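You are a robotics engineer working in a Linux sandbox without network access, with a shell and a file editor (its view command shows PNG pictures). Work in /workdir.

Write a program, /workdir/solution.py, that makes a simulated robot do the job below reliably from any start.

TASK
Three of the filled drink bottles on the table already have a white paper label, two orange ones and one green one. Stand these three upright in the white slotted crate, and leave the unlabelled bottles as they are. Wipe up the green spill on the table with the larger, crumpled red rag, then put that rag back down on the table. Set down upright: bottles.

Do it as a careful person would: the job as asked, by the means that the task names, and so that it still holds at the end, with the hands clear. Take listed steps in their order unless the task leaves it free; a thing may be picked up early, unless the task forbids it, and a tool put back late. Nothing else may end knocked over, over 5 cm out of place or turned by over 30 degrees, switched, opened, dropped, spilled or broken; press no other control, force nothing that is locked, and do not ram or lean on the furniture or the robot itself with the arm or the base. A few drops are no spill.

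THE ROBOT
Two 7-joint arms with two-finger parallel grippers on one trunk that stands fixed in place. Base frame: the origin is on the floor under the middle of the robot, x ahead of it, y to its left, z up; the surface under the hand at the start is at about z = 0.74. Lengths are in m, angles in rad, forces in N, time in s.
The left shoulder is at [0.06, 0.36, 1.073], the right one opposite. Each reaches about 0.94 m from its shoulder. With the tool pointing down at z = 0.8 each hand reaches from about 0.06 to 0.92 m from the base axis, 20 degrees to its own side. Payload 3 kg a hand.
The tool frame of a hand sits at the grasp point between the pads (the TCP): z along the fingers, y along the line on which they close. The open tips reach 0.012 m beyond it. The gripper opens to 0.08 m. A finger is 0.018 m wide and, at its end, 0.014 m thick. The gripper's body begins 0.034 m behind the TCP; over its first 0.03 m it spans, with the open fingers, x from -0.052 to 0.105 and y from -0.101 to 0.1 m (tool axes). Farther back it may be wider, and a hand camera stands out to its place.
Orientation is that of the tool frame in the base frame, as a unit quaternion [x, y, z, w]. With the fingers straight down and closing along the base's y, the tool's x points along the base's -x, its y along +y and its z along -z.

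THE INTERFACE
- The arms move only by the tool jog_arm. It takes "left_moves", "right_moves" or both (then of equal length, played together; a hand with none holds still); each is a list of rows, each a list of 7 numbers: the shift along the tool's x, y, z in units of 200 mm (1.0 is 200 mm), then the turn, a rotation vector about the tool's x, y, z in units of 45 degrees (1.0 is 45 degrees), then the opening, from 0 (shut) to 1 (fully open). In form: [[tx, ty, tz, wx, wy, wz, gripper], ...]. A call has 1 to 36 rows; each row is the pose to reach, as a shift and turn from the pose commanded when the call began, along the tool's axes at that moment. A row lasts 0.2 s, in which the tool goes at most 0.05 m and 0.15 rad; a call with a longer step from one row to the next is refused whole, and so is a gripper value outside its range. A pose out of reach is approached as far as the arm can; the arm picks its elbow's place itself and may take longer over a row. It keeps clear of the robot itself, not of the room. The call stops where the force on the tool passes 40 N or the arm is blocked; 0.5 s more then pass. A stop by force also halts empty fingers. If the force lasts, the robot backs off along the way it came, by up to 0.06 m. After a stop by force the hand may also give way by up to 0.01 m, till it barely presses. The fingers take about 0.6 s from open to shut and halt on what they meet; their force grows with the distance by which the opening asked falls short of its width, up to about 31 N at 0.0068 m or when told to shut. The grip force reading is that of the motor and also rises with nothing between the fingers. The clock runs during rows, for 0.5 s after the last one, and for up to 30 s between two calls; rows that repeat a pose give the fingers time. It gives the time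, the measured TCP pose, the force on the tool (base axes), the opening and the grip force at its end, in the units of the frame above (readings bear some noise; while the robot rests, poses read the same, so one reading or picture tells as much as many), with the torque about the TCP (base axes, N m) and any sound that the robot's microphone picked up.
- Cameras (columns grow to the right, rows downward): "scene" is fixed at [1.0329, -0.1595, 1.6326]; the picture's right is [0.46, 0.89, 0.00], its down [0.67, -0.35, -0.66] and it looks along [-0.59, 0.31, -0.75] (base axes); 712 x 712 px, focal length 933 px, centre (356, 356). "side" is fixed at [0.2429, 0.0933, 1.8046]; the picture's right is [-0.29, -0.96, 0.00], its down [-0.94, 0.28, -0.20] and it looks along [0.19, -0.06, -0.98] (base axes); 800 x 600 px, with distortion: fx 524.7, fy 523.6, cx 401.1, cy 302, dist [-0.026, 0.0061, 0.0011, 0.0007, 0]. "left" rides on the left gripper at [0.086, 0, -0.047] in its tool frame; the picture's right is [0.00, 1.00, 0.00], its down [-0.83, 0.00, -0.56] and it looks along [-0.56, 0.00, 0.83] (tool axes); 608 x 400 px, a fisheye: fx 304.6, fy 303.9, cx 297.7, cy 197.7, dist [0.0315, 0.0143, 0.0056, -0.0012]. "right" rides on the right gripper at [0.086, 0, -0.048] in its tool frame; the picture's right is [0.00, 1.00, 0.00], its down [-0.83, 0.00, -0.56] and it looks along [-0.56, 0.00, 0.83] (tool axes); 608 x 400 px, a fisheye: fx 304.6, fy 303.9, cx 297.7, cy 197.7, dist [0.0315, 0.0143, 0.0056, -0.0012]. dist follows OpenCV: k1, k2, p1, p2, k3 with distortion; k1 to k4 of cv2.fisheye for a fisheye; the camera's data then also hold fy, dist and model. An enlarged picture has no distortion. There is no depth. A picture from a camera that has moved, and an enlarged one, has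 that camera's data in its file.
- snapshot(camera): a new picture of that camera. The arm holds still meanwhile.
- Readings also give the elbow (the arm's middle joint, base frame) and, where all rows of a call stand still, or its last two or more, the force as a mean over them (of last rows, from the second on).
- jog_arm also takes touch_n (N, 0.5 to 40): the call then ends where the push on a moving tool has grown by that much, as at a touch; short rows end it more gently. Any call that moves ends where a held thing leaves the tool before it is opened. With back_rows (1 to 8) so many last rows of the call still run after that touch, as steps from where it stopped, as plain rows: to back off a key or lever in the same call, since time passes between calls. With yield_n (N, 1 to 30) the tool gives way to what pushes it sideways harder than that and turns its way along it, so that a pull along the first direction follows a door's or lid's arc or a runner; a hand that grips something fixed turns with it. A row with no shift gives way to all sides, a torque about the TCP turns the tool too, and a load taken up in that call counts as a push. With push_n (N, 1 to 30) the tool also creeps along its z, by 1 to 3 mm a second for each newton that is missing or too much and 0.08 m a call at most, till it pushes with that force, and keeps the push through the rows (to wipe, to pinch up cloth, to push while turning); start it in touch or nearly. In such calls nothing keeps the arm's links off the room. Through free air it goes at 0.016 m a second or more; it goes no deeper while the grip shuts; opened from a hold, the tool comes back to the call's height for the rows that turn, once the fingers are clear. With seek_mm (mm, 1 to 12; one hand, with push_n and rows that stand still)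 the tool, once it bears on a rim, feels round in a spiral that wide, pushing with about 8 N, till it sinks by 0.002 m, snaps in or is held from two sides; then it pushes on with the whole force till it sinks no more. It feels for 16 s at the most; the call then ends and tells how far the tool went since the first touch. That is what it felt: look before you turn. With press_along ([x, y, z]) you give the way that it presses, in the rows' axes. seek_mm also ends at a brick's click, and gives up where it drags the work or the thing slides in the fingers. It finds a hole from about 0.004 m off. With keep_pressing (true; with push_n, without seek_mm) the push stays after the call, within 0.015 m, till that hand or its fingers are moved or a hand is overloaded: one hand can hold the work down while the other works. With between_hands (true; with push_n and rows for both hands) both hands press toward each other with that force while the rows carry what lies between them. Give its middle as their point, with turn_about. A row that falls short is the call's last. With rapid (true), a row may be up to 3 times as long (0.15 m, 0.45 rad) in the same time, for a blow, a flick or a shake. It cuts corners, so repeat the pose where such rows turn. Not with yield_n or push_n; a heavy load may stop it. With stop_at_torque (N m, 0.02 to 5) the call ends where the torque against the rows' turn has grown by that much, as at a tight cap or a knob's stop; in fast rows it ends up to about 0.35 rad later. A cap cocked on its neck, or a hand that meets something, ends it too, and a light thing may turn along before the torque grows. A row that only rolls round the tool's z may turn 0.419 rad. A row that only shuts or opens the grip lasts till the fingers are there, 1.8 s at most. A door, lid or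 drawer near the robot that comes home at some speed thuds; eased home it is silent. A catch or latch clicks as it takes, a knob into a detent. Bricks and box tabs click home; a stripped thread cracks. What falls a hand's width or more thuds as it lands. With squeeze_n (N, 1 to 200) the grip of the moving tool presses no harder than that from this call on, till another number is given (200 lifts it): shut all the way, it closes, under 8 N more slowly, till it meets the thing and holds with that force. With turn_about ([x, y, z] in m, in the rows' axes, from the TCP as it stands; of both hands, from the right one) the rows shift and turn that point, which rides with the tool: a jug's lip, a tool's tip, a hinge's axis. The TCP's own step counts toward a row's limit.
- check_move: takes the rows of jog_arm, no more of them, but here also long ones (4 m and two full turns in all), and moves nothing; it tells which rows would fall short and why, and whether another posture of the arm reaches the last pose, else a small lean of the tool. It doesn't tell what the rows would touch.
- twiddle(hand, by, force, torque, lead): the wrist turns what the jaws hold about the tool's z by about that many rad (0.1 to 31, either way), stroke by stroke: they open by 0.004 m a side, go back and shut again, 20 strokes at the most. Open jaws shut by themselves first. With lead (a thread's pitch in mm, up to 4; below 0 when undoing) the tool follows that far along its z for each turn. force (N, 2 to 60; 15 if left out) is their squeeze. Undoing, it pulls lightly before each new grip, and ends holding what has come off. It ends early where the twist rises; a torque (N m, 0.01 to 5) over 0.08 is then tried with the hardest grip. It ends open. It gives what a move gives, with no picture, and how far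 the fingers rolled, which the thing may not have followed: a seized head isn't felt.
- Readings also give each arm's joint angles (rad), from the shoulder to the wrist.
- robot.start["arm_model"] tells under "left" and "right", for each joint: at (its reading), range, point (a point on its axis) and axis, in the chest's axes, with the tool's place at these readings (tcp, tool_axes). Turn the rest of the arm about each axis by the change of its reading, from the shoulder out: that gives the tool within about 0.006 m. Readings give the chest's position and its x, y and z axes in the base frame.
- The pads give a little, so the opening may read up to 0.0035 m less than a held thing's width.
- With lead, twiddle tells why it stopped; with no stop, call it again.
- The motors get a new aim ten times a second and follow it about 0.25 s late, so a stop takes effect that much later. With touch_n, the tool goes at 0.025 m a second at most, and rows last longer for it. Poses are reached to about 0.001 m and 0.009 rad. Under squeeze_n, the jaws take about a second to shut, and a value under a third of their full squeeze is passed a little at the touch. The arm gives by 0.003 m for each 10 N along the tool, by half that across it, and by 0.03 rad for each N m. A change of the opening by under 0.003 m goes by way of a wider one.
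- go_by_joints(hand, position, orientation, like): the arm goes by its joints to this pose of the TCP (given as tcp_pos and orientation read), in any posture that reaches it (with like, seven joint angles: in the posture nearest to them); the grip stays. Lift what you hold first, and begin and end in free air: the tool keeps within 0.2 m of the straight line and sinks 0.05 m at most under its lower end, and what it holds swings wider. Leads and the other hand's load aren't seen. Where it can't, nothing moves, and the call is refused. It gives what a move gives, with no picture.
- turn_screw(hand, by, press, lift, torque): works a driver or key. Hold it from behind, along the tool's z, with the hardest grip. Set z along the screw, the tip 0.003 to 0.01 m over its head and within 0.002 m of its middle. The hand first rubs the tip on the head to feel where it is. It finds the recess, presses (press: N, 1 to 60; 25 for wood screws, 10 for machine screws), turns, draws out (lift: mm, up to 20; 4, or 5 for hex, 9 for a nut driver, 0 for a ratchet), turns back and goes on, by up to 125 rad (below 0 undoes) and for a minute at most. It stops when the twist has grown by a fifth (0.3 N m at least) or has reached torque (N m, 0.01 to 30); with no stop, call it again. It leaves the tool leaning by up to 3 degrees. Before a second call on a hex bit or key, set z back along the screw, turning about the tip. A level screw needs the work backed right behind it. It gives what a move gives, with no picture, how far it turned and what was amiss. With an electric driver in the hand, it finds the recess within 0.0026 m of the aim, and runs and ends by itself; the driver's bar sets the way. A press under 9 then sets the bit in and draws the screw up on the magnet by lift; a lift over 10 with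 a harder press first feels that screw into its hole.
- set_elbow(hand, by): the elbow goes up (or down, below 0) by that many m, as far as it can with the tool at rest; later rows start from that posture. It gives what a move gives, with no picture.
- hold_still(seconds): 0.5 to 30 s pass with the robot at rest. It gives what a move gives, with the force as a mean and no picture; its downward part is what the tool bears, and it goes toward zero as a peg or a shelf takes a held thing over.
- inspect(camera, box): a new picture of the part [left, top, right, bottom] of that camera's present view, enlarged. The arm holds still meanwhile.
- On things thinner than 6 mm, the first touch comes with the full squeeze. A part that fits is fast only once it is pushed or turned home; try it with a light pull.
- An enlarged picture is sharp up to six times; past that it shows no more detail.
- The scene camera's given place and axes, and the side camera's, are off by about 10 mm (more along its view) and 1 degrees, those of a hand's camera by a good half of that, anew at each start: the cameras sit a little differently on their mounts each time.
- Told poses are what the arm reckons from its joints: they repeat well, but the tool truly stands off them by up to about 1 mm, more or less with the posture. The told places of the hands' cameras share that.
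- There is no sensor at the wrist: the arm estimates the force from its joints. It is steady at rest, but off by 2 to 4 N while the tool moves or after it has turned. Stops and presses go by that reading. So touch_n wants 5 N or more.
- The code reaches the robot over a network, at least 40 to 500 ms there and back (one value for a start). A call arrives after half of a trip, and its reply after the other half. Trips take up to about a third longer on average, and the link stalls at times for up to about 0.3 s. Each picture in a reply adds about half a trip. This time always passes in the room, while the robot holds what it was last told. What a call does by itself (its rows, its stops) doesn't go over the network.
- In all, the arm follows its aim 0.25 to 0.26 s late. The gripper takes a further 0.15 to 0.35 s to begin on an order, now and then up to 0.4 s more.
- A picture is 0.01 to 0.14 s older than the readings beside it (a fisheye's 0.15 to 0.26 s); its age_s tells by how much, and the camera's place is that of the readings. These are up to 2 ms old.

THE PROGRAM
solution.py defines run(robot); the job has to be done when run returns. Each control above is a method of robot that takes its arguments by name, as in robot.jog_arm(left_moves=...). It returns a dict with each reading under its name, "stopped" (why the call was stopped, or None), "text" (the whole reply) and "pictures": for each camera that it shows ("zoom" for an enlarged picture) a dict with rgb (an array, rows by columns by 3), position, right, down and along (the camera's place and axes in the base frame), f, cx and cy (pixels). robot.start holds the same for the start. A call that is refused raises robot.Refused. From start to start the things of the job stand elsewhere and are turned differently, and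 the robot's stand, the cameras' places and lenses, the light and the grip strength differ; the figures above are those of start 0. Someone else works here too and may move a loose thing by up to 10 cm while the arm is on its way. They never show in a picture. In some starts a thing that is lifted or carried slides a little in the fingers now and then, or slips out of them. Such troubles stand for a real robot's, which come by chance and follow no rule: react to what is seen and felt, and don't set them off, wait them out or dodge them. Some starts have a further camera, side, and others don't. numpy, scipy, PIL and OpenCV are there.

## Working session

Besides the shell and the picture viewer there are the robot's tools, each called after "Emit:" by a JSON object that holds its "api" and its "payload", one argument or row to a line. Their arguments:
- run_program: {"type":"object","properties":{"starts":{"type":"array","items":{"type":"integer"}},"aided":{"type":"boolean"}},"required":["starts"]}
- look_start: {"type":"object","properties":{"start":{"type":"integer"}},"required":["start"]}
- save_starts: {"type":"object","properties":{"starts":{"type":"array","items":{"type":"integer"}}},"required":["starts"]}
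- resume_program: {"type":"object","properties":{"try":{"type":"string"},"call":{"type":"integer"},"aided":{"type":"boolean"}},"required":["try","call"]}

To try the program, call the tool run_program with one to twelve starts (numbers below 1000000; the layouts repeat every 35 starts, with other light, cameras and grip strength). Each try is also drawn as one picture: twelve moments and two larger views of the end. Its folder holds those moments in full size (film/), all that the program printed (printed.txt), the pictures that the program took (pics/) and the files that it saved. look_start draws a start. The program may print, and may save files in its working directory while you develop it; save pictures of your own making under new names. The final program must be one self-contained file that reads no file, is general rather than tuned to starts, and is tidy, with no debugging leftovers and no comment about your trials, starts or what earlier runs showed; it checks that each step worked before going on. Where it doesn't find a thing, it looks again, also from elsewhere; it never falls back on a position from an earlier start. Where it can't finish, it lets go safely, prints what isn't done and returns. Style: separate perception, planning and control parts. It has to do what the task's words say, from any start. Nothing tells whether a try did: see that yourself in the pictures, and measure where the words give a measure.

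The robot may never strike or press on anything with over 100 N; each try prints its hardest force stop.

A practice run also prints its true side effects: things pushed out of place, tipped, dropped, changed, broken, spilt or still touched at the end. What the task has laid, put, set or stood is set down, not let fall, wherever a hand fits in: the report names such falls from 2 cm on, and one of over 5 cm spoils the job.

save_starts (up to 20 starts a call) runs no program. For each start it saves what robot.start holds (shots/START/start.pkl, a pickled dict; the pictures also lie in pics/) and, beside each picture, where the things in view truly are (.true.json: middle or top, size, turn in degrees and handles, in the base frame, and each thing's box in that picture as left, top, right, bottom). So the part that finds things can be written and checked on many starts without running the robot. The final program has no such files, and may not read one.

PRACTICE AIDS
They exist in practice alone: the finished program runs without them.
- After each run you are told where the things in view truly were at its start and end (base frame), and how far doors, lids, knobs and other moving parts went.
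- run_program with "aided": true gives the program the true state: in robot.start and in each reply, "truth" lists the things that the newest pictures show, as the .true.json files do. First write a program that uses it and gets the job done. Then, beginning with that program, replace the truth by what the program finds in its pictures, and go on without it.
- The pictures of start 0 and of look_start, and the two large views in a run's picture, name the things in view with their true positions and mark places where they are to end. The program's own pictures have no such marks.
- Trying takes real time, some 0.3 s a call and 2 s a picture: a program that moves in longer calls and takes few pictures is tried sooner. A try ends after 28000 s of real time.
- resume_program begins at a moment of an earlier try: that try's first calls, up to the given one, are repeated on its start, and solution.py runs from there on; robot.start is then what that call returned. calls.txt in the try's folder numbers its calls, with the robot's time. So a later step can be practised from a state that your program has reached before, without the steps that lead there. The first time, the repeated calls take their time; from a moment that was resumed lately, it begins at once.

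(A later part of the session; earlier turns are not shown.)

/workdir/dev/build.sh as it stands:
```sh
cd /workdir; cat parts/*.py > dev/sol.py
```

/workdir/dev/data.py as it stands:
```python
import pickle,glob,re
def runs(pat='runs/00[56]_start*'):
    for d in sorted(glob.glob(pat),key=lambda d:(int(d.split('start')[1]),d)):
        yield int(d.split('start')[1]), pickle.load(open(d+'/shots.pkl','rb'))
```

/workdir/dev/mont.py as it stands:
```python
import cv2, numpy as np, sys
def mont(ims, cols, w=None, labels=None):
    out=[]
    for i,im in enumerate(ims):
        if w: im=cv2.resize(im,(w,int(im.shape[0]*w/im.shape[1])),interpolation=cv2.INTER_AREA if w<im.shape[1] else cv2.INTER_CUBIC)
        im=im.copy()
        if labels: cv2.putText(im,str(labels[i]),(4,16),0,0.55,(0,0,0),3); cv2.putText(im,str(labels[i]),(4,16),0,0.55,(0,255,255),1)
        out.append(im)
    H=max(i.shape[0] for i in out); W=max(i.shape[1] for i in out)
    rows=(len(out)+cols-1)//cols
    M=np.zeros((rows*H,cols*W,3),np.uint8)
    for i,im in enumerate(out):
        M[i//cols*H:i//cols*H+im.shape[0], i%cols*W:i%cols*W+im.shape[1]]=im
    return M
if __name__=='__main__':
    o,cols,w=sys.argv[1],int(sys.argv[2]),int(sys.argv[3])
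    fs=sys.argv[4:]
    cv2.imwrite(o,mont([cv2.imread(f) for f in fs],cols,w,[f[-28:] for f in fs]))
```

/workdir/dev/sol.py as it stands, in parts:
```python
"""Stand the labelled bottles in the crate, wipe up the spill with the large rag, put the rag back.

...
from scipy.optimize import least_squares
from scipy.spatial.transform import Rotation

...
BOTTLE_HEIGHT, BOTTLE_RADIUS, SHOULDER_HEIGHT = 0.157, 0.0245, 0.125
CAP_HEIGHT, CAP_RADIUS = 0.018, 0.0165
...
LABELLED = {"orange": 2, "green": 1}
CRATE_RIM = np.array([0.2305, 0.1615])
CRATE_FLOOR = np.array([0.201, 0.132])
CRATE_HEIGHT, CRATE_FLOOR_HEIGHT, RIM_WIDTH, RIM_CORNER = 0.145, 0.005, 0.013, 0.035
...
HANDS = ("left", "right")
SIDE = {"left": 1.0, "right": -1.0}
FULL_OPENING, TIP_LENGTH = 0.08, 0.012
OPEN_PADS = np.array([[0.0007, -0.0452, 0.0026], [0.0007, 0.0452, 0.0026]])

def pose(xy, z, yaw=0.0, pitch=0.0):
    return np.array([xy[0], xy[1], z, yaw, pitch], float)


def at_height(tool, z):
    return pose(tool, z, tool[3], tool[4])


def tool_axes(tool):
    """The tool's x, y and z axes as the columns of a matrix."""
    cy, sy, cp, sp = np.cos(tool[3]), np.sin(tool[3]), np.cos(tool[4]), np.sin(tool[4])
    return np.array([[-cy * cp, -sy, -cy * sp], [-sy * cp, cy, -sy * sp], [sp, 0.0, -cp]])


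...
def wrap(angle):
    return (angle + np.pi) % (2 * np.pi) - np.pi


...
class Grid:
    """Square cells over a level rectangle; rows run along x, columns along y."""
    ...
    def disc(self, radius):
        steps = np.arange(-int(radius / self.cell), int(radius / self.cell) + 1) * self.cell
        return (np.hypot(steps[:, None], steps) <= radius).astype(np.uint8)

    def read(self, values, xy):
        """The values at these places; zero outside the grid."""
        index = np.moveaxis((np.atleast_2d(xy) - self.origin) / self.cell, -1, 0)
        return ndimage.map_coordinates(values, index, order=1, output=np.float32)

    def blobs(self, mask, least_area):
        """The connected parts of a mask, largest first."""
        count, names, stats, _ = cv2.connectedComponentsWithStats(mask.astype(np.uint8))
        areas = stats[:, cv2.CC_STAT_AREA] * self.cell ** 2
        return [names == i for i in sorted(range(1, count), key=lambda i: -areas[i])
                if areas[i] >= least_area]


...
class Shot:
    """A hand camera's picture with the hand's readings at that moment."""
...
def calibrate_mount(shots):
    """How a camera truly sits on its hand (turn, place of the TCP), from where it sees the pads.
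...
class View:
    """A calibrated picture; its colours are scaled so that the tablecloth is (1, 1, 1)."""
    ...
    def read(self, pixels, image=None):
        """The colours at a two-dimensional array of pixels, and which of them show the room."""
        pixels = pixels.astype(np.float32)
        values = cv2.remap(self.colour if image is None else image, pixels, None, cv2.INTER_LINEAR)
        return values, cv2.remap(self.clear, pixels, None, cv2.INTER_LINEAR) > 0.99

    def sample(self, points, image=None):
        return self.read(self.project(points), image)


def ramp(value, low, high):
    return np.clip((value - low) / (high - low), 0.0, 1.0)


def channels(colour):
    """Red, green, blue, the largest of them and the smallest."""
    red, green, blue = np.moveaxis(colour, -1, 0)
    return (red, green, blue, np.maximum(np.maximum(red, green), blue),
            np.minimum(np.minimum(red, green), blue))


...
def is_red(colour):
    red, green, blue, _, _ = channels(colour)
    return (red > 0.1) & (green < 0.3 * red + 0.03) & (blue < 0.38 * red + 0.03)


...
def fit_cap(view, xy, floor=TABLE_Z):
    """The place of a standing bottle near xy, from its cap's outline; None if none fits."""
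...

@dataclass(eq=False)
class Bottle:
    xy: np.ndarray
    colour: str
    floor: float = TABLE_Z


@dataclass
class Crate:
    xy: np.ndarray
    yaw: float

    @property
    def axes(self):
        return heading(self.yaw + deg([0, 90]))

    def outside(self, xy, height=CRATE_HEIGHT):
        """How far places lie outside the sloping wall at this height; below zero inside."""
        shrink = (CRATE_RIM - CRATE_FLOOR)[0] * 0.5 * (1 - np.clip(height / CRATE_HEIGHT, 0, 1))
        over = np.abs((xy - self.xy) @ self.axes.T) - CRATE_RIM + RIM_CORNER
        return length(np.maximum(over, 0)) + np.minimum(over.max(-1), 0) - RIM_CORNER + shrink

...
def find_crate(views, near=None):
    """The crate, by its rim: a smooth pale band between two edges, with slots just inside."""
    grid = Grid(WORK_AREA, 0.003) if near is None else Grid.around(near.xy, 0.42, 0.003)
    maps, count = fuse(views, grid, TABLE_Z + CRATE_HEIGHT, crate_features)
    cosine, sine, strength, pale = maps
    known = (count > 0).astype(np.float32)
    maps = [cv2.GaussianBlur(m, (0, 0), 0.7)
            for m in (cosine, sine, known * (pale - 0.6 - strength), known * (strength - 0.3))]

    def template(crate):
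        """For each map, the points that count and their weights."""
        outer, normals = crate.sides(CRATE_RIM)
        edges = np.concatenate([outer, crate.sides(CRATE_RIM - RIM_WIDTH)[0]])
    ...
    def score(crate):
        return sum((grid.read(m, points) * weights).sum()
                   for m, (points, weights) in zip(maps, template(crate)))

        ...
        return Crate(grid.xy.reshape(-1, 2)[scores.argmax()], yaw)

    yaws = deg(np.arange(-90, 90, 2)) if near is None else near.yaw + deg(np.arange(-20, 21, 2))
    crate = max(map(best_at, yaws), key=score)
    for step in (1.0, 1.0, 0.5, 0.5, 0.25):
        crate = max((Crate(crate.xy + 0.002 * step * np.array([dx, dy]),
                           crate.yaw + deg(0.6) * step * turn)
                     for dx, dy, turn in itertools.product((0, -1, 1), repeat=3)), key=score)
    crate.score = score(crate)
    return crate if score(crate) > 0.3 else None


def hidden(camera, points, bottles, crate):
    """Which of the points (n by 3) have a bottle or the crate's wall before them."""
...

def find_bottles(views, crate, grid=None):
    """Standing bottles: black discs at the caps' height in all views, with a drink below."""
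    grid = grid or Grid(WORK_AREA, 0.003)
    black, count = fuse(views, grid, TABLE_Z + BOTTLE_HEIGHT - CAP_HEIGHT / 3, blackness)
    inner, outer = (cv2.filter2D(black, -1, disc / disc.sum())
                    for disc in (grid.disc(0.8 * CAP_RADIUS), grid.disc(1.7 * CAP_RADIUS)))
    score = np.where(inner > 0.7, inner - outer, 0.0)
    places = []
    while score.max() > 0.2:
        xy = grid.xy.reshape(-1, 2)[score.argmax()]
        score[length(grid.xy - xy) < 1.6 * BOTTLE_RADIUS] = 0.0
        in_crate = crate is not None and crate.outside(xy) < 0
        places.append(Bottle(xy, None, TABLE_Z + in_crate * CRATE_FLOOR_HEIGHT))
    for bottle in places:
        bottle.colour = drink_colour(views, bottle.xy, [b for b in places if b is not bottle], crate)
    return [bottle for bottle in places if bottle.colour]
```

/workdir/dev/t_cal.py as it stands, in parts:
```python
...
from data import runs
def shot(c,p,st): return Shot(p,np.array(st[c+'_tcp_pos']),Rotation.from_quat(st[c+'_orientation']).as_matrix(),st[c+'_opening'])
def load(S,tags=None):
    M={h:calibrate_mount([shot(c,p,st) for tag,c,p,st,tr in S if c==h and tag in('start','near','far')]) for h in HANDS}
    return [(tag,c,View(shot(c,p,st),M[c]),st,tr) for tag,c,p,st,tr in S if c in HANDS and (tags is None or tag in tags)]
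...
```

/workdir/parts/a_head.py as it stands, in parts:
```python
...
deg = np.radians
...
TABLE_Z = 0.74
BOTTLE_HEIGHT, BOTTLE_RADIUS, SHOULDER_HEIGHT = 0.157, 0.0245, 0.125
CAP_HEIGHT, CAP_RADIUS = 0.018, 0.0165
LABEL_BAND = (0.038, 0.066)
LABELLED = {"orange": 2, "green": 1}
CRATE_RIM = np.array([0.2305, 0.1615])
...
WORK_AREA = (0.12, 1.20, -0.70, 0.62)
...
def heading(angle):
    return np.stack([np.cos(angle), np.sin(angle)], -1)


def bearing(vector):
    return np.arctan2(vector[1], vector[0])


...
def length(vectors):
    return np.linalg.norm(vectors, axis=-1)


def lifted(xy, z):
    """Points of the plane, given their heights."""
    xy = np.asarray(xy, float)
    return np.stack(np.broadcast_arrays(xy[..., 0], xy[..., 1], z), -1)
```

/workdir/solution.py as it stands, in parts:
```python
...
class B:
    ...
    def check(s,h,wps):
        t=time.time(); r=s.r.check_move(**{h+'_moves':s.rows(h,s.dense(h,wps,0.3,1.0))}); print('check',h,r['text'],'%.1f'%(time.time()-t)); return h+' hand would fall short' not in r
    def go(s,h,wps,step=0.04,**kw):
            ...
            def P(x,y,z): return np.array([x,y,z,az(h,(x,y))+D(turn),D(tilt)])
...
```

View /workdir/out/m1.png

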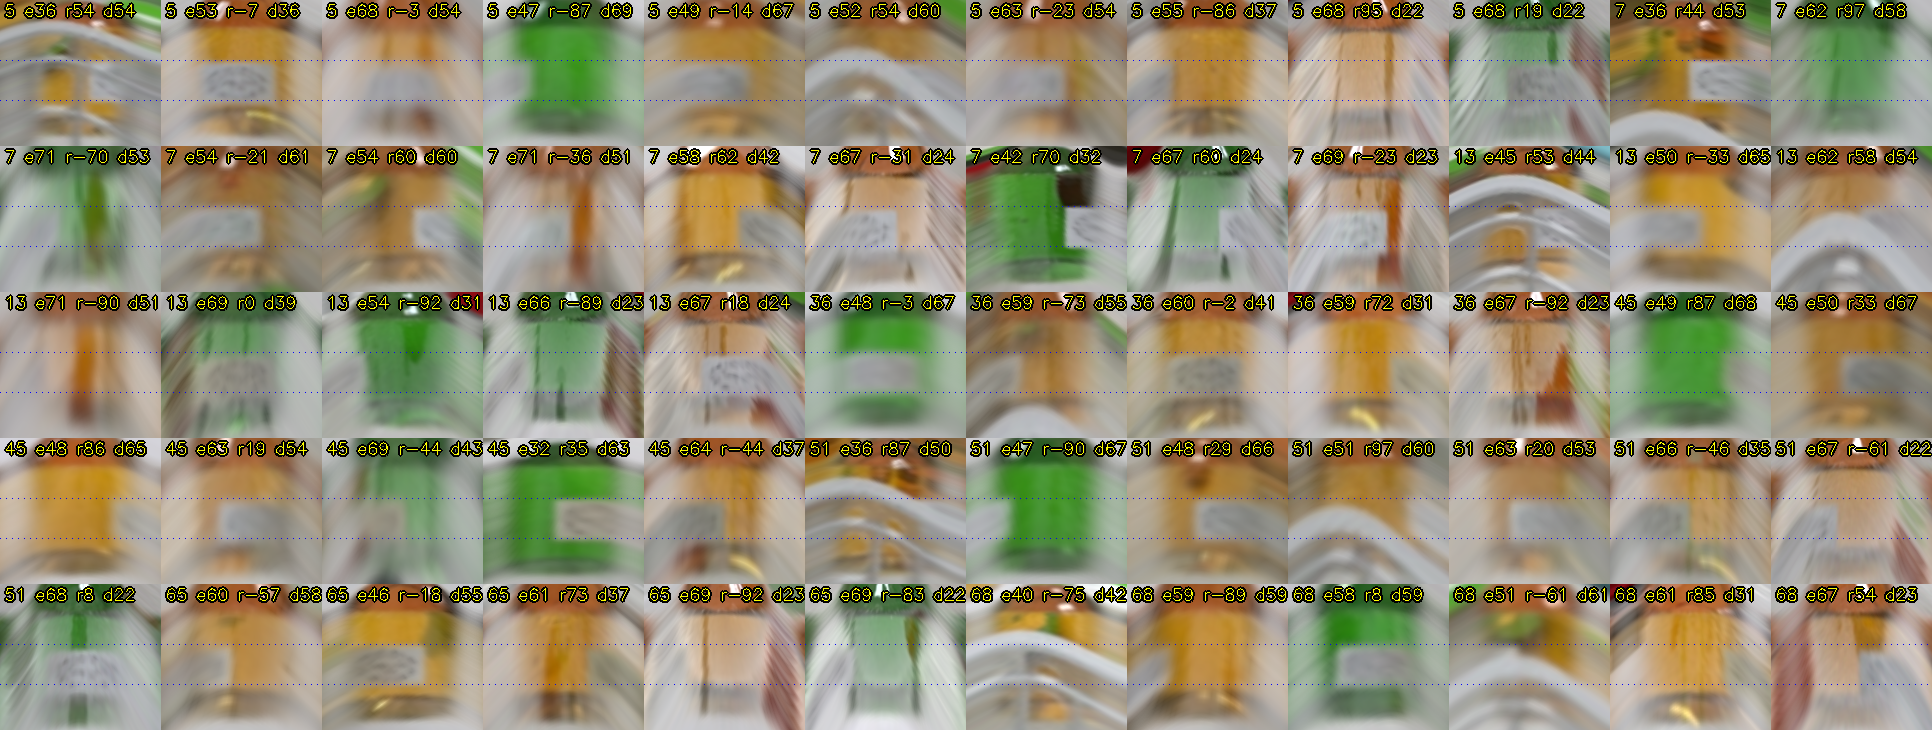

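```bash
cd /workdir; python3 - <<'E'
s=open('parts/a_head.py').read()
s=s.replace("LABEL_BAND = (0.038, 0.066)\n","LABEL_BAND, DRINK_BAND = (0.046, 0.066), (0.084, 0.100)\n")
open('parts/a_head.py','w').write(s)
E
cat > parts/d_more.py <<'E'
SECTORS = deg(np.arange(0, 360, 5))
LABEL_SECTORS, SECTORS_TO_TELL = 17, 4


def sector_points(xy, heights):
    """Points on a bottle's wall: a row for each height, a column for each sector."""
    return lifted(xy + BOTTLE_RADIUS * heading(SECTORS), TABLE_Z + np.array(heights)[:, None])


def sectors_in_sight(camera, xy, others, crate):
    """The sectors of a bottle in which a camera at this place could tell paper from drink."""
    points = sector_points(xy, [LABEL_BAND[0] - 0.004])[0]
    rays = camera - points
    facing = (rays[:, :2] * heading(SECTORS)).sum(1) > 0.38 * length(rays)
    near = [b for b in others if length(b.xy - xy) < 0.25]
    return facing & (length(rays) < 0.72) & ~hidden(camera, points, near, crate)


def read_label(view, bottle, others, crate):
    """How many sectors in a row show white paper below drink, and which sectors are bare."""
    nothing = 0, np.zeros(len(SECTORS), bool)
    in_sight = sectors_in_sight(view.position, bottle.xy, others, crate)
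    in_sight &= view.sample(sector_points(bottle.xy, LABEL_BAND + DRINK_BAND))[1].all(0)
    if in_sight.sum() < SECTORS_TO_TELL:
        return nothing
    xy = fit_cap(view, bottle.xy, bottle.floor)
    if xy is None or length(xy - bottle.xy) > 0.018:
        return nothing

    def saturation_and_light(band):
        *_, most, least = channels(view.sample(sector_points(xy, np.linspace(*band, 9)))[0].mean(0))
        return 1 - least / np.maximum(most, 1e-3), most

    (band, light), (drink, _) = saturation_and_light(LABEL_BAND), saturation_and_light(DRINK_BAND)
    paper = in_sight & (band < 0.2) & (band < 0.42 * drink) & (drink > 0.22) & (light > 0.45)
    runs, _ = ndimage.label(np.tile(paper, 2))
    return np.bincount(runs)[1:].max(initial=0), in_sight & (band > 0.25) & (band > 0.6 * drink)


def table_colours(views, grid, z, bottles, crate):
    """For each view, its colours on a level near the table and where nothing hides that level."""
    coarse = lifted(grid.xy[::4, ::4], z)
    for view in views:
        colour, seen = view.sample(lifted(grid.xy, z))
        blocked = hidden(view.position, coarse.reshape(-1, 3), bottles, crate)
        blocked = cv2.resize(blocked.reshape(coarse.shape[:2]).astype(np.float32), seen.shape[::-1])
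        yield colour, seen & (blocked < 0.3)


def table_map(views, grid, z, bottles, crate, feature):
    """The mean of a feature over the views with a free sight of each cell, and how many have."""
    total, count = 0.0, 0
    for colour, seen in table_colours(views, grid, z, bottles, crate):
        total, count = total + feature(colour) * seen, count + seen.astype(int)
    return total / np.maximum(count, 1), count


@dataclass
class Patch:
    """Something flat on the table, as the cells that it covers."""
    cells: np.ndarray
    area: float
    folds: float = 0.0

    @property
    def xy(self):
        return self.cells.mean(0)

    @property
    def yaw(self):
        return bearing(np.linalg.eigh(np.cov(self.cells.T))[1][:, 1])


def rag_features(colour):
    """Where the cloth is red, and how deep the shadows of its folds are."""
    red = is_red(colour)
    light = np.log(cv2.GaussianBlur(colour[..., 0], (0, 0), 0.8) + 0.05)
    shadow = cv2.morphologyEx(light, cv2.MORPH_BLACKHAT, np.ones((7, 7), np.uint8))
    inner = cv2.erode(red.astype(np.uint8), np.ones((7, 7), np.uint8))
    return np.array([red, shadow * inner])


def find_rags(views, bottles, crate):
    """The red rags, the largest and most crumpled first."""
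    grid = Grid(WORK_AREA, 0.003)
    (red, shadow), _ = table_map(views, grid, TABLE_Z + 0.01, bottles, crate, rag_features)
    mask = cv2.morphologyEx((red >= 0.5).astype(np.uint8), cv2.MORPH_CLOSE, grid.disc(0.007))
    mask = cv2.morphologyEx(mask, cv2.MORPH_OPEN, grid.disc(0.007))
    rags = [Patch(grid.xy[blob], blob.sum() * grid.cell ** 2, shadow[blob].mean())
            for blob in grid.blobs(mask, 0.003)]
    return sorted(rags, key=lambda rag: -rag.area * (0.1 + rag.folds))


def stain_features(colour):
    """How green each place is, whether it is the deep green of a thing, and whether plain cloth."""
    red, green, blue, most, least = channels(cv2.GaussianBlur(colour, (0, 0), 1.0))
    greenness = (green - np.maximum(red, blue)) / np.maximum(green, 0.3)
    return np.array([np.clip(greenness, 0.0, 0.2), (greenness > 0.1) & (blue < 0.55 * green),
                     (least > 0.55) & (least > 0.9 * most)])


def find_spills(views, bottles, crate, area=WORK_AREA, least_area=1.5e-4):
    """Pale green patches with plain tablecloth round them, the largest first."""
    grid = Grid(area, 0.002)
    (green, deep, cloth), count = table_map(views, grid, TABLE_Z, bottles, crate, stain_features)
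    mask = cv2.morphologyEx((green > 0.065).astype(np.uint8), cv2.MORPH_CLOSE, grid.disc(0.006))
    spills = []
    for blob in grid.blobs(mask, least_area):
        distance = cv2.distanceTransform((~blob).astype(np.uint8), cv2.DIST_L2, 3) * grid.cell
        around = (distance > 0.008) & (distance < 0.025) & (count > 0)
        if around.any() and deep[blob].mean() < 0.15 and cloth[around].mean() > 0.6:
            spills.append(Patch(grid.xy[blob], blob.sum() * grid.cell ** 2))
            spills[-1].dbg = (green[blob].mean().round(3), deep[blob].mean().round(2), cloth[around].mean().round(2), count[blob].mean().round(1))
    return spills


E
sh dev/build.sh; cat > dev/t_more.py <<'E'
from t_cal import *
for s,S in runs():
    L=load(S); V=[l[2] for l in L if l[0] in ('start','far','near')]; tr=L[0][4]
    cr=find_crate(V); B=find_bottles(V,cr)
    lab=[np.array(t['centre'][:2]) for t in tr if t['name']=='labelled bottle']
    t0=time.time(); out=[];fp=[]
    for b in B:
        r=[read_label(l[2],b,[o for o in B if o is not b],cr) for l in L if l[0] in ('start','far','near','label')]
        if min(length(b.xy-x) for x in lab)<.02: out.append([int(a) for a,_ in r if a])
        elif max(a for a,_ in r): fp.append((b.xy.round(2),[int(a) for a,_ in r]))
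    t1=time.time(); R=find_rags(V,B,cr); t2=time.time(); P=find_spills(V,B,cr); t3=time.time()
    print(s,'labels',out,'FP',fp,'t %.1f %.1f %.1f'%(t1-t0,t2-t1,t3-t2))
    print('    rags',[((r.xy-cr.xy).round(3).tolist(),round(r.area*1e4),round(float(r.folds),3),round(np.degrees(r.yaw))) for r in R],'spills',[((p.xy-cr.xy).round(3).tolist(),round(p.area*1e4),[float(x) for x in p.dbg]) for p in P])
E
python3 dev/t_more.py
```

```text
5 labels [[2], [16], [11, 16, 7]] FP [(array([ 1.09, -0.2 ]), [0, 0, 0, 0, 0, 2, 0, 0])] t 0.4 0.2 0.5
    rags [([-0.228, -0.236], 213, 0.059, 112), ([-0.198, -0.57], 140, 0.007, 164)] spills [([-0.404, -0.385], 34, [0.144, 0.0, 1.0, 4.0])]
7 labels [[2], [], [11, 4, 14, 5]] FP [] t 0.4 0.2 0.4
    rags [([-0.24, -0.234], 211, 0.065, 110), ([-0.21, -0.567], 148, 0.008, 164)] spills [([-0.415, -0.382], 34, [0.148, 0.0, 1.0, 2.0])]
13 labels [[], [], [12]] FP [] t 0.4 0.2 0.4
    rags [([-0.24, -0.235], 208, 0.061, 110), ([-0.208, -0.568], 144, 0.007, 164)] spills [([-0.416, -0.383], 34, [0.153, 0.0, 1.0, 2.3])]
29 labels [[17, 16], [], [17, 6]] FP [] t 0.4 0.2 0.4
    rags [([-0.239, -0.231], 212, 0.062, 109), ([-0.209, -0.566], 143, 0.008, 164)] spills [([-0.415, -0.38], 36, [0.148, 0.0, 1.0, 2.6])]
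36 labels [[11], [19], []] FP [] t 0.4 0.2 0.4
    rags [([-0.241, -0.231], 205, 0.061, 109), ([-0.207, -0.568], 141, 0.007, 163)] spills [([-0.415, -0.381], 34, [0.149, 0.0, 1.0, 2.0])]
38 labels [[5], [], []] FP [] t 0.4 0.2 0.4
    rags [([-0.242, -0.233], 212, 0.064, 110), ([-0.21, -0.566], 141, 0.009, 164)] spills [([-0.418, -0.383], 35, [0.153, 0.0, 1.0, 2.4]), ([-0.554, -0.143], 2, [0.104, 0.05, 0.79, 1.6])]
45 labels [[], [6, 13], [6, 12, 8]] FP [] t 0.3 0.2 0.4
    rags [([-0.241, -0.235], 210, 0.062, 109), ([-0.21, -0.571], 142, 0.007, 164)] spills [([-0.413, -0.383], 37, [0.144, 0.0, 1.0, 2.2])]
46 labels [[13], [2], [14]] FP [] t 0.3 0.2 0.4
    rags [([-0.236, -0.232], 206, 0.062, 110), ([-0.205, -0.567], 145, 0.008, 163)] spills [([-0.412, -0.382], 35, [0.152, 0.0, 1.0, 2.0])]
49 labels [[], [], []] FP [] t 0.3 0.2 0.4
    rags [([-0.238, -0.233], 206, 0.066, 110), ([-0.206, -0.567], 148, 0.009, 164)] spills [([-0.414, -0.382], 34, [0.151, 0.0, 1.0, 2.0])]
51 labels [[], [], [13, 6]] FP [] t 0.3 0.2 0.4
    rags [([-0.228, -0.236], 215, 0.064, 112), ([-0.199, -0.57], 144, 0.007, 163)] spills [([-0.406, -0.384], 35, [0.138, 0.0, 1.0, 2.6])]
53 labels [[10], [], [8]] FP [] t 0.4 0.2 0.4
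    rags [([-0.239, -0.234], 211, 0.064, 109), ([-0.209, -0.568], 151, 0.007, 163)] spills [([-0.416, -0.383], 35, [0.149, 0.0, 1.0, 2.0])]
61 labels [[4, 6], [1], []] FP [] t 0.3 0.2 0.4
    rags [([-0.238, -0.233], 220, 0.061, 110), ([-0.207, -0.568], 146, 0.007, 163)] spills [([-0.415, -0.38], 35, [0.143, 0.0, 1.0, 3.1])]
65 labels [[3, 15], [], []] FP [] t 0.3 0.2 0.4
    rags [([-0.246, -0.231], 215, 0.065, 108), ([-0.215, -0.568], 148, 0.008, 164)] spills [([-0.424, -0.38], 32, [0.141, 0.0, 1.0, 1.1]), ([-0.338, 0.205], 5, [0.071, 0.12, 0.97, 3.3])]
68 labels [[], [14], []] FP [] t 0.3 0.2 0.4
    rags [([-0.239, -0.233], 218, 0.06, 110), ([-0.208, -0.564], 143, 0.007, 164)] spills [([-0.416, -0.383], 36, [0.147, 0.0, 1.0, 2.1]), ([0.044, -0.6], 11, [0.09, 0.14, 0.97, 1.9])]
```

```bash
cd /workdir; python3 - <<'E'
import re
def sub(f,a,b):
    s=open(f).read(); assert a in s,(f,a); open(f,'w').write(s.replace(a,b))
sub('parts/a_head.py','''OPEN_PADS =''','''SHOULDER = {hand: np.array([0.06, 0.36 * SIDE[hand], 1.073]) for hand in HANDS}
WRIST_BEHIND_TCP, WRIST_OFFSET = 0.207, 0.088
CAMERA_PLACE = np.array([0.086, 0.0, -0.0475])
CAMERA_AXES = np.array([[0.0, 1.0, 0.0], [-0.827, 0.0, -0.562], [-0.562, 0.0, 0.827]])
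OPEN_PADS =''')
sub('parts/c_things.py','''    floor: float = TABLE_Z

''','''    floor: float = TABLE_Z
    paper: int = 0
    bare: np.ndarray = field(default_factory=lambda: np.zeros(len(SECTORS), bool))

    @property
    def labelled(self):
        return self.paper >= SECTORS_TO_TELL

    @property
    def in_crate(self):
        return self.floor > TABLE_Z

    def room_for_label(self):
        """The sectors on which a label could be centred without having been seen."""
        return ~ndimage.maximum_filter1d(self.bare, LABEL_SECTORS - 2, mode="wrap")

''')
sub('parts/c_things.py','''@dataclass(eq=False)
class Bottle:
''','''SECTORS = deg(np.arange(0, 360, 5))
LABEL_SECTORS, SECTORS_TO_TELL = 17, 4


@dataclass(eq=False)
class Bottle:
    """A standing bottle, the most sectors of paper seen on it and the sectors seen bare."""
''')
sub('parts/d_more.py','''SECTORS = deg(np.arange(0, 360, 5))
LABEL_SECTORS, SECTORS_TO_TELL = 17, 4


''','')
sub('parts/d_more.py','''            spills[-1].dbg = (green[blob].mean().round(3), deep[blob].mean().round(2), cloth[around].mean().round(2), count[blob].mean().round(1))
''','')
sub('parts/d_more.py','''    mask = cv2.morphologyEx((green > 0.065)''','''    for bottle in bottles:
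        green[length(grid.xy - bottle.xy) < 1.5 * BOTTLE_RADIUS] = 0.0
    mask = cv2.morphologyEx((green > 0.065)''')
sub('parts/c_things.py','''    crate.score = score(crate)
    return crate if score(crate) > 0.3 else None''','''    if near is None:
        return crate if score(crate) > 0.7 else None
    return crate if score(crate) > score(near) + (0.25 if crate.moved_from(near) else 0.04) else near''')
sub('parts/c_things.py','''    def outside(self''','''    def moved_from(self, other):
        return length(self.xy - other.xy) + CRATE_RIM[0] * abs(self.yaw - other.yaw) > 0.025

    def outside(self''')
sub('parts/c_things.py','''with slots just inside."""''','''with slots just inside.

    Given where it last stood, that place is kept unless another fits clearly better.
    """''')
sub('parts/c_things.py','''grid, TABLE_Z + CRATE_HEIGHT, crate_features''','''grid, TABLE_Z + CRATE_HEIGHT - 0.004, crate_features''')
E
cat >> parts/d_more.py <<'E'
class FreeTable:
    """How far each place is from everything but bare tablecloth and the given patches."""

    def __init__(self, views, bottles, crate, patches):
        self.grid = grid = Grid(WORK_AREA, 0.004)
        (*_, cloth), _ = table_map(views, grid, TABLE_Z, bottles, crate, stain_features)
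        ignored = np.zeros(cloth.shape, np.uint8)
        for patch in patches:
            ignored[tuple(((patch.cells - grid.origin) / grid.cell).astype(int).T)] = 1
        bare = (cloth >= 0.5) | (cv2.dilate(ignored, grid.disc(0.018)) > 0)
        bare = cv2.morphologyEx(bare.astype(np.uint8), cv2.MORPH_CLOSE, grid.disc(0.009))
        bare[crate.outside(grid.xy) < 0] = 0
        for bottle in bottles:
            bare[length(grid.xy - bottle.xy) < 1.5 * BOTTLE_RADIUS] = 0
        self.distance = cv2.distanceTransform(bare, cv2.DIST_L2, 5) * grid.cell

    def room(self, xy):
        return self.grid.read(self.distance, xy)


class Scene:
    """What is known about the things on the table."""

    def __init__(self):
        self.views, self.bottles = [], []
        self.crate = self.crate_was_empty = None

    def update(self, views):
        """Find the crate and the bottles anew; a bottle that has not moved keeps its record."""
        self.views = list(views)
        self.crate = find_crate(views, self.crate)
        known, self.bottles = self.bottles, find_bottles(views, self.crate)
        if self.crate_was_empty is None and self.crate is not None:
            self.crate_was_empty = not any(b.in_crate for b in self.bottles)
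        for bottle in self.bottles:
            for old in known:
                if old.colour == bottle.colour and length(old.xy - bottle.xy) < 0.02:
                    bottle.paper, bottle.bare = old.paper, old.bare
            if bottle.in_crate and self.crate_was_empty:
                bottle.paper = LABEL_SECTORS
        for view in views:
            self.read_labels(view)

    def read_labels(self, view):
        for bottle in self.bottles:
            if not bottle.labelled:
                paper, bare = read_label(view, bottle, self.others(bottle), self.crate)
                bottle.paper, bottle.bare = max(bottle.paper, paper), bottle.bare | bare

    def follow_crate(self, view):
        """Bring the crate's place up to date; tells whether it has been moved."""
        old, self.crate = self.crate, find_crate([view], self.crate)
        if not self.crate.moved_from(old):
            return False
        for bottle in self.bottles:
            if bottle.in_crate:
                bottle.xy = self.crate.xy + old.axes @ (bottle.xy - old.xy) @ self.crate.axes
        return True

    def others(self, bottle):
        return [b for b in self.bottles if b is not bottle]

    def labelled(self):
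        """The bottles with a label, no more of a colour than the task names."""
        found = sorted((b for b in self.bottles if b.labelled), key=lambda b: (-b.in_crate, -b.paper))
        return [b for colour, count in LABELLED.items()
                for b in [b for b in found if b.colour == colour][:count]]

    def missing_colours(self):
        found = [b.colour for b in self.labelled()]
        return [colour for colour, count in LABELLED.items() if found.count(colour) < count]

    def gap(self, bottle):
        """The free space between a bottle and the nearest one without a label."""
        return min((length(b.xy - bottle.xy) for b in self.others(bottle) if not b.labelled),
                   default=1.0) - 2 * BOTTLE_RADIUS

    def suspects(self):
        """Bottles that may still turn out labelled: those with a glimpse of paper or apart first."""
        colours = self.missing_colours()
        bottles = [b for b in self.bottles if b.colour in colours and not b.labelled
                   and (b.paper or b.room_for_label().any())]
        return sorted(bottles, key=lambda b: -min(self.gap(b), 0.05) - 0.005 * b.paper)


E
cat > parts/f_plan.py <<'E'
# ======================================================================================
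# PLANNING
# ======================================================================================

GRIP_HEIGHT = BOTTLE_HEIGHT - 0.014
HOVER_Z = TABLE_Z + BOTTLE_HEIGHT + 0.068
CARRY_Z = TABLE_Z + BOTTLE_HEIGHT + GRIP_HEIGHT + 0.03
TRAVEL_Z = TABLE_Z + BOTTLE_HEIGHT + 0.10
RAG_CARRY_Z = TABLE_Z + 0.17
TIPS_DOWN_Z = TABLE_Z + TIP_LENGTH
CAP_OPENING = 2 * CAP_RADIUS + 0.022

# Poses of the left hand from which the cameras see the table; the right hand mirrors them.
SURVEY = [pose((0.38, 0.22), 1.22, 0, deg(22)), pose((0.55, 0.26), 1.18, 0, deg(20)),
          pose((0.70, 0.18), 1.22, 0, deg(7))]
SECOND_SURVEY = [pose((0.68, 0.36), 1.15, deg(-25), deg(15)), pose((0.52, 0.15), 1.30, 0, deg(25)),
                 pose((0.40, 0.38), 1.20, deg(-25), deg(20))]
PARK = pose((0.42, 0.42), 1.15)


def mirrored(tool, hand):
    return tool * [1, SIDE[hand], 1, SIDE[hand], 1]


def box_points(*spans):
    """Points on the faces of a box, at most 12 mm apart."""
    ticks = [np.linspace(a, b, int(np.ceil(abs(b - a) / 0.012)) + 1) for a, b in spans]
    points = np.array(list(itertools.product(*ticks)))
    return points[np.isclose(points[..., None], spans).any((1, 2))]


HAND_BODY = np.concatenate([
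    box_points((-0.025, 0.025), (-0.102, 0.102), (-0.070, -0.034)),
    box_points((-0.035, 0.035), (-0.104, 0.104), (-0.105, -0.070)),
    box_points((-0.053, -0.025), (-0.024, 0.024), (-0.085, -0.034)),
    box_points((0.066, 0.112), (-0.020, 0.020), (-0.085, -0.034)),
    box_points((0.035, 0.066), (-0.010, 0.010), (-0.105, -0.065)),
    box_points((-0.050, 0.050), (-0.050, 0.050), (-0.280, -0.105))[::3]])


def finger_points(opening):
    inner = opening / 2
    finger = np.concatenate([box_points((-0.009, 0.009), (inner, inner + 0.015), (-0.006, TIP_LENGTH)),
                             box_points((-0.011, 0.011), (inner + 0.01, inner + 0.027), (-0.034, -0.015))])
    return np.concatenate([finger, finger * [1, -1, 1]])


def placed(points, tool):
    """Points of the tool frame in the base frame."""
    return points @ tool_axes(tool).T + tool[:3]


def clearance(points, bottles, crate):
    """The least distance of the points from the bottles and the crate's wall, 0.05 at most."""
    points = points[points[:, 2] < TABLE_Z + BOTTLE_HEIGHT + 0.05]

    def distance(beside, above):
        apart = np.hypot(np.maximum(beside, 0), np.maximum(above, 0))
        return np.min(apart + np.minimum(np.maximum(beside, above), 0), initial=0.05)

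    height = points[:, 2] - TABLE_Z
    least = distance(np.abs(crate.outside(points[:, :2], height) + RIM_WIDTH / 2) - RIM_WIDTH / 2,
                     height - CRATE_HEIGHT)
    near = [b.xy for b in bottles if len(points) and length(b.xy - points[0, :2]) < 0.3]
    if near:
        radial = cdist(points[:, :2], near).min(1)
        least = min(least, distance(radial - BOTTLE_RADIUS, height - SHOULDER_HEIGHT - 0.005),
                    distance(radial - CAP_RADIUS, height - BOTTLE_HEIGHT - 0.005))
    return least


def stretch(hand, tool):
    """The distance from the shoulder to the wrist."""
    along = tool_axes(tool)[:, 2]
    offset = tool[:3] - WRIST_BEHIND_TCP * along - SHOULDER[hand]
    return np.hypot(offset @ along, length(np.cross(offset, along)) - WRIST_OFFSET)


def reach_cost(hand, *tools):
    """Zero for easy poses, growing where the arm is stretched or folded, infinite beyond."""
    stretches = [stretch(hand, tool) for tool in tools]
    if max(stretches) > 0.708 or min(stretches) < 0.228:
        return np.inf
    return ramp(max(stretches), 0.66, 0.71) ** 2 + ramp(min(stretches), 0.28, 0.23) ** 2


def clearance_cost(room):
    return np.inf if room < 0.003 else 4 * ramp(room, 0.016, 0.003) ** 2


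def wrist_yaws(hand, xy, step=15):
    """The yaws that the last joint allows at this place."""
    return bearing(xy - SHOULDER[hand][:2]) + SIDE[hand] * deg(np.arange(90, -196, -step))


def matching_yaws(hand, xy, yaw, period):
    """The yaws that the last joint allows here and that equal this one but for whole periods."""
    limits = wrist_yaws(hand, xy)
    return [y for y in yaw + period * np.arange(-3, 4) if limits.min() <= y <= limits.max()]


def cheapest(options):
    """The items of (cost, item) pairs that are possible at all, the cheapest first."""
    return [item for cost, item in sorted(options, key=lambda o: o[0]) if np.isfinite(cost)]


def route(start, goal, z=TRAVEL_Z):
    """Waypoints that go straight up, across no lower than z, and straight down."""
    return [at_height(start, max(start[2], z)), at_height(goal, max(goal[2], z)), goal]


def plan_label_views(scene, bottle, now):
    """Hands and poses for looking at the sides of a bottle that may still bear a label."""
    open_sectors = bottle.room_for_label()
    farthest = max([b.xy[0] for b in scene.bottles] + [scene.crate.xy[0] + CRATE_RIM[1]]) + 0.03
    options = []
    for azimuth, elevation in itertools.product(deg(np.arange(0, 360, 15)), deg([38, 48, 58])):
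        camera = lifted(bottle.xy + 0.26 / np.tan(elevation) * heading(azimuth), TRAVEL_Z + 0.06)
        in_sight = sectors_in_sight(camera, bottle.xy, scene.others(bottle), scene.crate)
        overlap = ndimage.convolve1d(in_sight * 1.0, np.ones(LABEL_SECTORS), mode="wrap")
        gain = (ramp(overlap, 1, SECTORS_TO_TELL + 3) * open_sectors).sum() / max(open_sectors.sum(), 1)
        if gain < 0.1 or any(length(view.position - camera) < 0.06 for view in scene.views):
            continue
        for hand, pitch in itertools.product(HANDS, deg([0, 20, 40])):
            for yaw in wrist_yaws(hand, camera[:2], 30):
                tool = pose(camera, camera[2], yaw, pitch)
                tool[:3] -= tool_axes(tool) @ CAMERA_PLACE
                ends = (lifted(bottle.xy, TABLE_Z + np.array([0.04, BOTTLE_HEIGHT])) - camera)
                ends = ends @ tool_axes(tool) @ CAMERA_AXES.T / length(ends)[:, None]
                in_picture = (np.abs(ends[:, 0]) < 0.68) & (np.abs(ends[:, 1] + 0.16) < 0.3)
                if (in_picture.all() and ends[:, 2].min() > 0 and min(tool[0], camera[0] + 0.07) > 0.25
                        and placed(HAND_BODY, tool)[:, 0].max() < farthest):
                    effort = 0.06 * abs(yaw - now[hand][3]) + 0.3 * length(tool[:3] - now[hand][:3])
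                    crossing = ramp(-SIDE[hand] * tool[1], 0.1, 0.3)
                    options.append((effort + crossing + 0.3 * reach_cost(hand, tool) - gain, (hand, tool)))
    return cheapest(options)


def cap_grips(hand, xy, floor, pitch, yaw_before, bottles, crate):
    """(cost, pose) for each way to hold the cap of a bottle that stands at this place."""
    shape = np.concatenate([finger_points(CAP_OPENING), HAND_BODY])
    for yaw in wrist_yaws(hand, xy):
        tool = pose(xy, floor + GRIP_HEIGHT, yaw, pitch)
        cost = reach_cost(hand, tool, at_height(tool, CARRY_Z)) + 0.15 * abs(yaw - yaw_before)
        if np.isfinite(cost):
            yield cost + clearance_cost(clearance(placed(shape, tool), bottles, crate)), tool


def crate_places(hand, held, bottles, crate):
    """(cost, pose) for ways to stand a bottle, held in this pose, on the crate's floor."""
    spots = [crate.xy + np.array(spot) @ crate.axes for spot in itertools.product(
        np.linspace(-1, 1, 7) * (CRATE_FLOOR[0] - 0.06), np.linspace(-1, 1, 5) * (CRATE_FLOOR[1] - 0.055))]
    standing = [b.xy for b in bottles] or [[np.inf, np.inf]]
    options = []
    for spot in spots:
        room = cdist([spot], standing).min()
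        passing = cdist(np.linspace(held[:2], spot, 25), standing).min()
        if room > 2 * BOTTLE_RADIUS + 0.02:
            cost = ramp(room, 0.10, 0.06) + ramp(passing, 0.07, 0.02) + length(spot - held[:2])
            far = ramp(length(spot - SHOULDER[hand][:2]), 0.74, 0.95)
            options.append((cost + far, (cost, spot)))
    return [(cost + more, tool) for cost, spot in cheapest(options)[:5]
            for more, tool in cap_grips(hand, spot, TABLE_Z + CRATE_FLOOR_HEIGHT, held[4], held[3],
                                        bottles, crate)]


def plan_transfers(scene, bottle, now):
    """Ways to take a bottle by its cap into the crate: (hand, grip pose, set-down pose)."""
    others, options = scene.others(bottle), []
    for hand, pitch in itertools.product(HANDS, deg([0, 10, 20, 30, 40, -12])):
        grips = sorted(cap_grips(hand, bottle.xy, bottle.floor, pitch, now[hand][3], others,
                                 scene.crate), key=lambda o: o[0])
        for cost, grip in grips[:1]:
            places = sorted(crate_places(hand, grip, others, scene.crate), key=lambda o: o[0])
            for more, place in places[:2]:
                crossing = ramp(-SIDE[hand] * np.array([grip[1], place[1]]), 0.0, 0.5).sum()
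                options.append((cost + more + crossing + abs(pitch), (hand, grip, place)))
    return cheapest(options)


def plan_rag_grips(scene, rag, now, hands=HANDS):
    """Hands and poses for pinching the rag across its middle."""
    shape = np.concatenate([finger_points(FULL_OPENING), HAND_BODY])
    options = []
    for hand, along, across, skew, pitch in itertools.product(
            hands, np.arange(-0.06, 0.061, 0.015), (0.0, -0.02, 0.02), deg([0, -20, 20, -45, 45, 90]),
            deg([0, 12])):
        xy = rag.xy + along * heading(rag.yaw) + across * heading(rag.yaw + np.pi / 2)
        if length(rag.cells - xy).min() > 0.004:
            continue
        for yaw in matching_yaws(hand, xy, rag.yaw + skew, np.pi):
            tool = pose(xy, TIPS_DOWN_Z, yaw, pitch)
            cost = (reach_cost(hand, tool, at_height(tool, TRAVEL_Z)) + 15 * abs(along) + 30 * abs(across)
                    + abs(skew) + 5 * pitch + 0.1 * abs(yaw - now[hand][3]))
            if np.isfinite(cost):
                room = clearance(placed(shape, tool), scene.bottles, scene.crate)
                options.append((cost + clearance_cost(0.5 * room), (hand, tool)))
    return cheapest(options)


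def rag_outline(rag, grip):
    """Points that cover the rag, in the frame of the tool that holds it."""
    cells = rag.cells[::max(1, len(rag.cells) // 150)]
    return (lifted(cells, grip[2]) - grip[:3]) @ tool_axes(grip)


def plan_wipes(scene, free, hand, held, outline, spill):
    """Paths that sweep the rag to and fro over the whole spill and keep it off other things."""
    options = []
    for yaw in wrist_yaws(hand, spill.xy):
        axes = heading(yaw + deg([0, 90]))
        cells = (spill.cells - spill.xy) @ axes.T
        low, high = cells.min(0) - [0.0, 0.02], cells.max(0) + [0.0, 0.02]
        lanes = np.linspace(low[0], high[0], max(3, int(np.ceil((high[0] - low[0]) / 0.04)) + 1))
        corners = [(0.8 * lane, end) for i, lane in enumerate(lanes) for end in (low[1], high[1])[::(-1) ** i]]
        path = [pose(spill.xy + corner @ axes, TIPS_DOWN_Z, yaw, held[4]) for corner in np.array(corners)]
        swept = np.concatenate([placed(outline, tool) for tool in path])
        room = min(clearance(placed(HAND_BODY, tool), scene.bottles, scene.crate) for tool in path)
        cost = (reach_cost(hand, *path) + clearance_cost(0.5 * room) + 0.15 * abs(yaw - held[3])
                + 10 * ramp(free.room(swept[:, :2]), 0.03, 0.0).mean())
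        options.append((cost, path))
    return cheapest(options)


def plan_rag_places(scene, free, hand, held, outline, home, spill):
    """Poses for laying the rag on bare table, near where it lay and off the wiped place."""
    shape = np.concatenate([finger_points(FULL_OPENING), HAND_BODY])
    spots = Grid.around(home, 0.3, 0.025).xy.reshape(-1, 2)
    options = []
    for xy in spots[free.room(spots) > 0.05]:
        for yaw in wrist_yaws(hand, xy, 30):
            tool = pose(xy, TIPS_DOWN_Z, yaw, held[4])
            covered = placed(outline, tool)[:, :2]
            cost = (2 * length(xy - home) + 0.15 * abs(yaw - held[3])
                    + 2 * ramp(free.room(covered).min(), 0.045, 0.0)
                    + 2 * ramp(length(covered - spill.xy).min(), 0.08, 0.0))
            options.append((cost + reach_cost(hand, tool, at_height(tool, TRAVEL_Z)), tool))
    return (tool for tool in cheapest(options)
            if clearance(placed(shape, tool), scene.bottles, scene.crate) > 0.025)


E
cat > parts/g_control.py <<'E'
# ======================================================================================
# CONTROL
# ======================================================================================

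ROW_SHIFT, ROW_TURN, ROWS_PER_CALL = 0.04, 0.125, 22
TOUCH_N, WIPE_N = 6.0, 5.0


class Setback(Exception):
    """A step did not work out; the robot has to look again before it goes on."""


class Arms:
    """Moves the hands to poses, works the grippers and takes calibrated pictures."""

    def __init__(self, robot):
        self.robot = robot
        self.readings = {}
        self.now = {hand: np.zeros(5) for hand in HANDS}
        self.asked_opening = dict.fromkeys(HANDS, FULL_OPENING)
        self.mounts = {}
        self._note(robot.start)

    def _note(self, reply):
        self.readings.update(reply)
        for hand in HANDS:
            axes, last_yaw = self._axes(hand), self.now[hand][3]
            yaw = last_yaw + wrap(np.arctan2(-axes[0, 1], axes[1, 1]) - last_yaw)
            self.now[hand] = np.array([*self.readings[hand + "_tcp_pos"], yaw,
                                       np.arctan2(axes[2, 0], -axes[2, 2])])
        return reply["stopped"]

    def _axes(self, hand):
        return Rotation.from_quat(self.readings[hand + "_orientation"]).as_matrix()

    def opening(self, hand):
        return self.readings[hand + "_opening"]

    def _steps(self, hand, waypoints, shift=ROW_SHIFT, turn=ROW_TURN):
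        """Poses along the waypoints that lie no farther apart than this."""
        steps, last = [], self.now[hand]
        for goal in waypoints:
            size = max(length((goal - last)[:3]) / shift, length((goal - last)[3:]) / turn)
            steps.extend(np.linspace(last, goal, int(np.ceil(size)) + 1)[1:])
            last = goal
        return steps or [last]

    def _rows(self, hand, steps):
        axes, rows, turn = self._axes(hand), [], np.zeros(3)
        for step in steps:
            short = Rotation.from_matrix(axes.T @ tool_axes(step)).as_rotvec()
            long = short * (1 - 2 * np.pi / max(length(short), 1e-9))
            turn = short if length(short - turn) <= length(long - turn) else long
            shift = axes.T @ (step - self.now[hand])[:3]
            rows.append([*(shift / 0.2).tolist(), *(turn / deg(45)).tolist(),
                         self.asked_opening[hand] / FULL_OPENING])
        return rows

    def _jog(self, steps, **options):
        """Play the steps of one hand or both; gives the reason if they were stopped."""
        count = max(map(len, steps.values()))
        steps = {hand: s + s[-1:] * (count - len(s)) for hand, s in steps.items()}
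        size = ROWS_PER_CALL if not options else 36
        for first in range(0, count, size):
            rows = {hand + "_moves": self._rows(hand, s[first:first + size]) for hand, s in steps.items()}
            stopped = self._note(self.robot.jog_arm(**rows, **options))
            if stopped:
                return stopped
        return None

    def can_follow(self, hand, waypoints):
        steps = self._steps(hand, waypoints, 0.2, 0.6)
        try:
            reply = self.robot.check_move(**{hand + "_moves": self._rows(hand, steps[:36])})
        except self.robot.Refused:
            return False
        return "fall short" not in reply["text"]

    def move_both(self, waypoints, shift=ROW_SHIFT):
        """Move through free air, and make sure that the hands have arrived."""
        for _ in range(3):
            stopped = self._jog({hand: self._steps(hand, w, shift) for hand, w in waypoints.items()})
            if stopped:
                raise Setback(f"a move was cut short ({stopped})")
            misses = {hand: w[-1] - self.now[hand] for hand, w in waypoints.items()}
            waypoints = {hand: waypoints[hand][-1:] for hand, miss in misses.items()
                         if length(miss[:3]) > 0.005 or length(miss[3:]) > 0.04}
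            if not waypoints:
                return
        raise Setback("a hand did not get where it was sent")

    def move(self, hand, waypoints, shift=ROW_SHIFT):
        self.move_both({hand: waypoints}, shift)

    def travel(self, hand, goal, z=TRAVEL_Z):
        self.move(hand, route(self.now[hand], goal, z))

    def rise(self, hand, z, shift=ROW_SHIFT):
        if self.now[hand][2] < z - 0.005:
            self.move(hand, [at_height(self.now[hand], z)], shift)

    def park(self, *hands):
        away = [hand for hand in hands if length(self.now[hand] - mirrored(PARK, hand)) > 0.05]
        if away:
            self.move_both({hand: route(self.now[hand], mirrored(PARK, hand)) for hand in away})

    def feel_towards(self, hand, goal, expected_z=-np.inf):
        """Move slowly until something is touched; tells whether it was.

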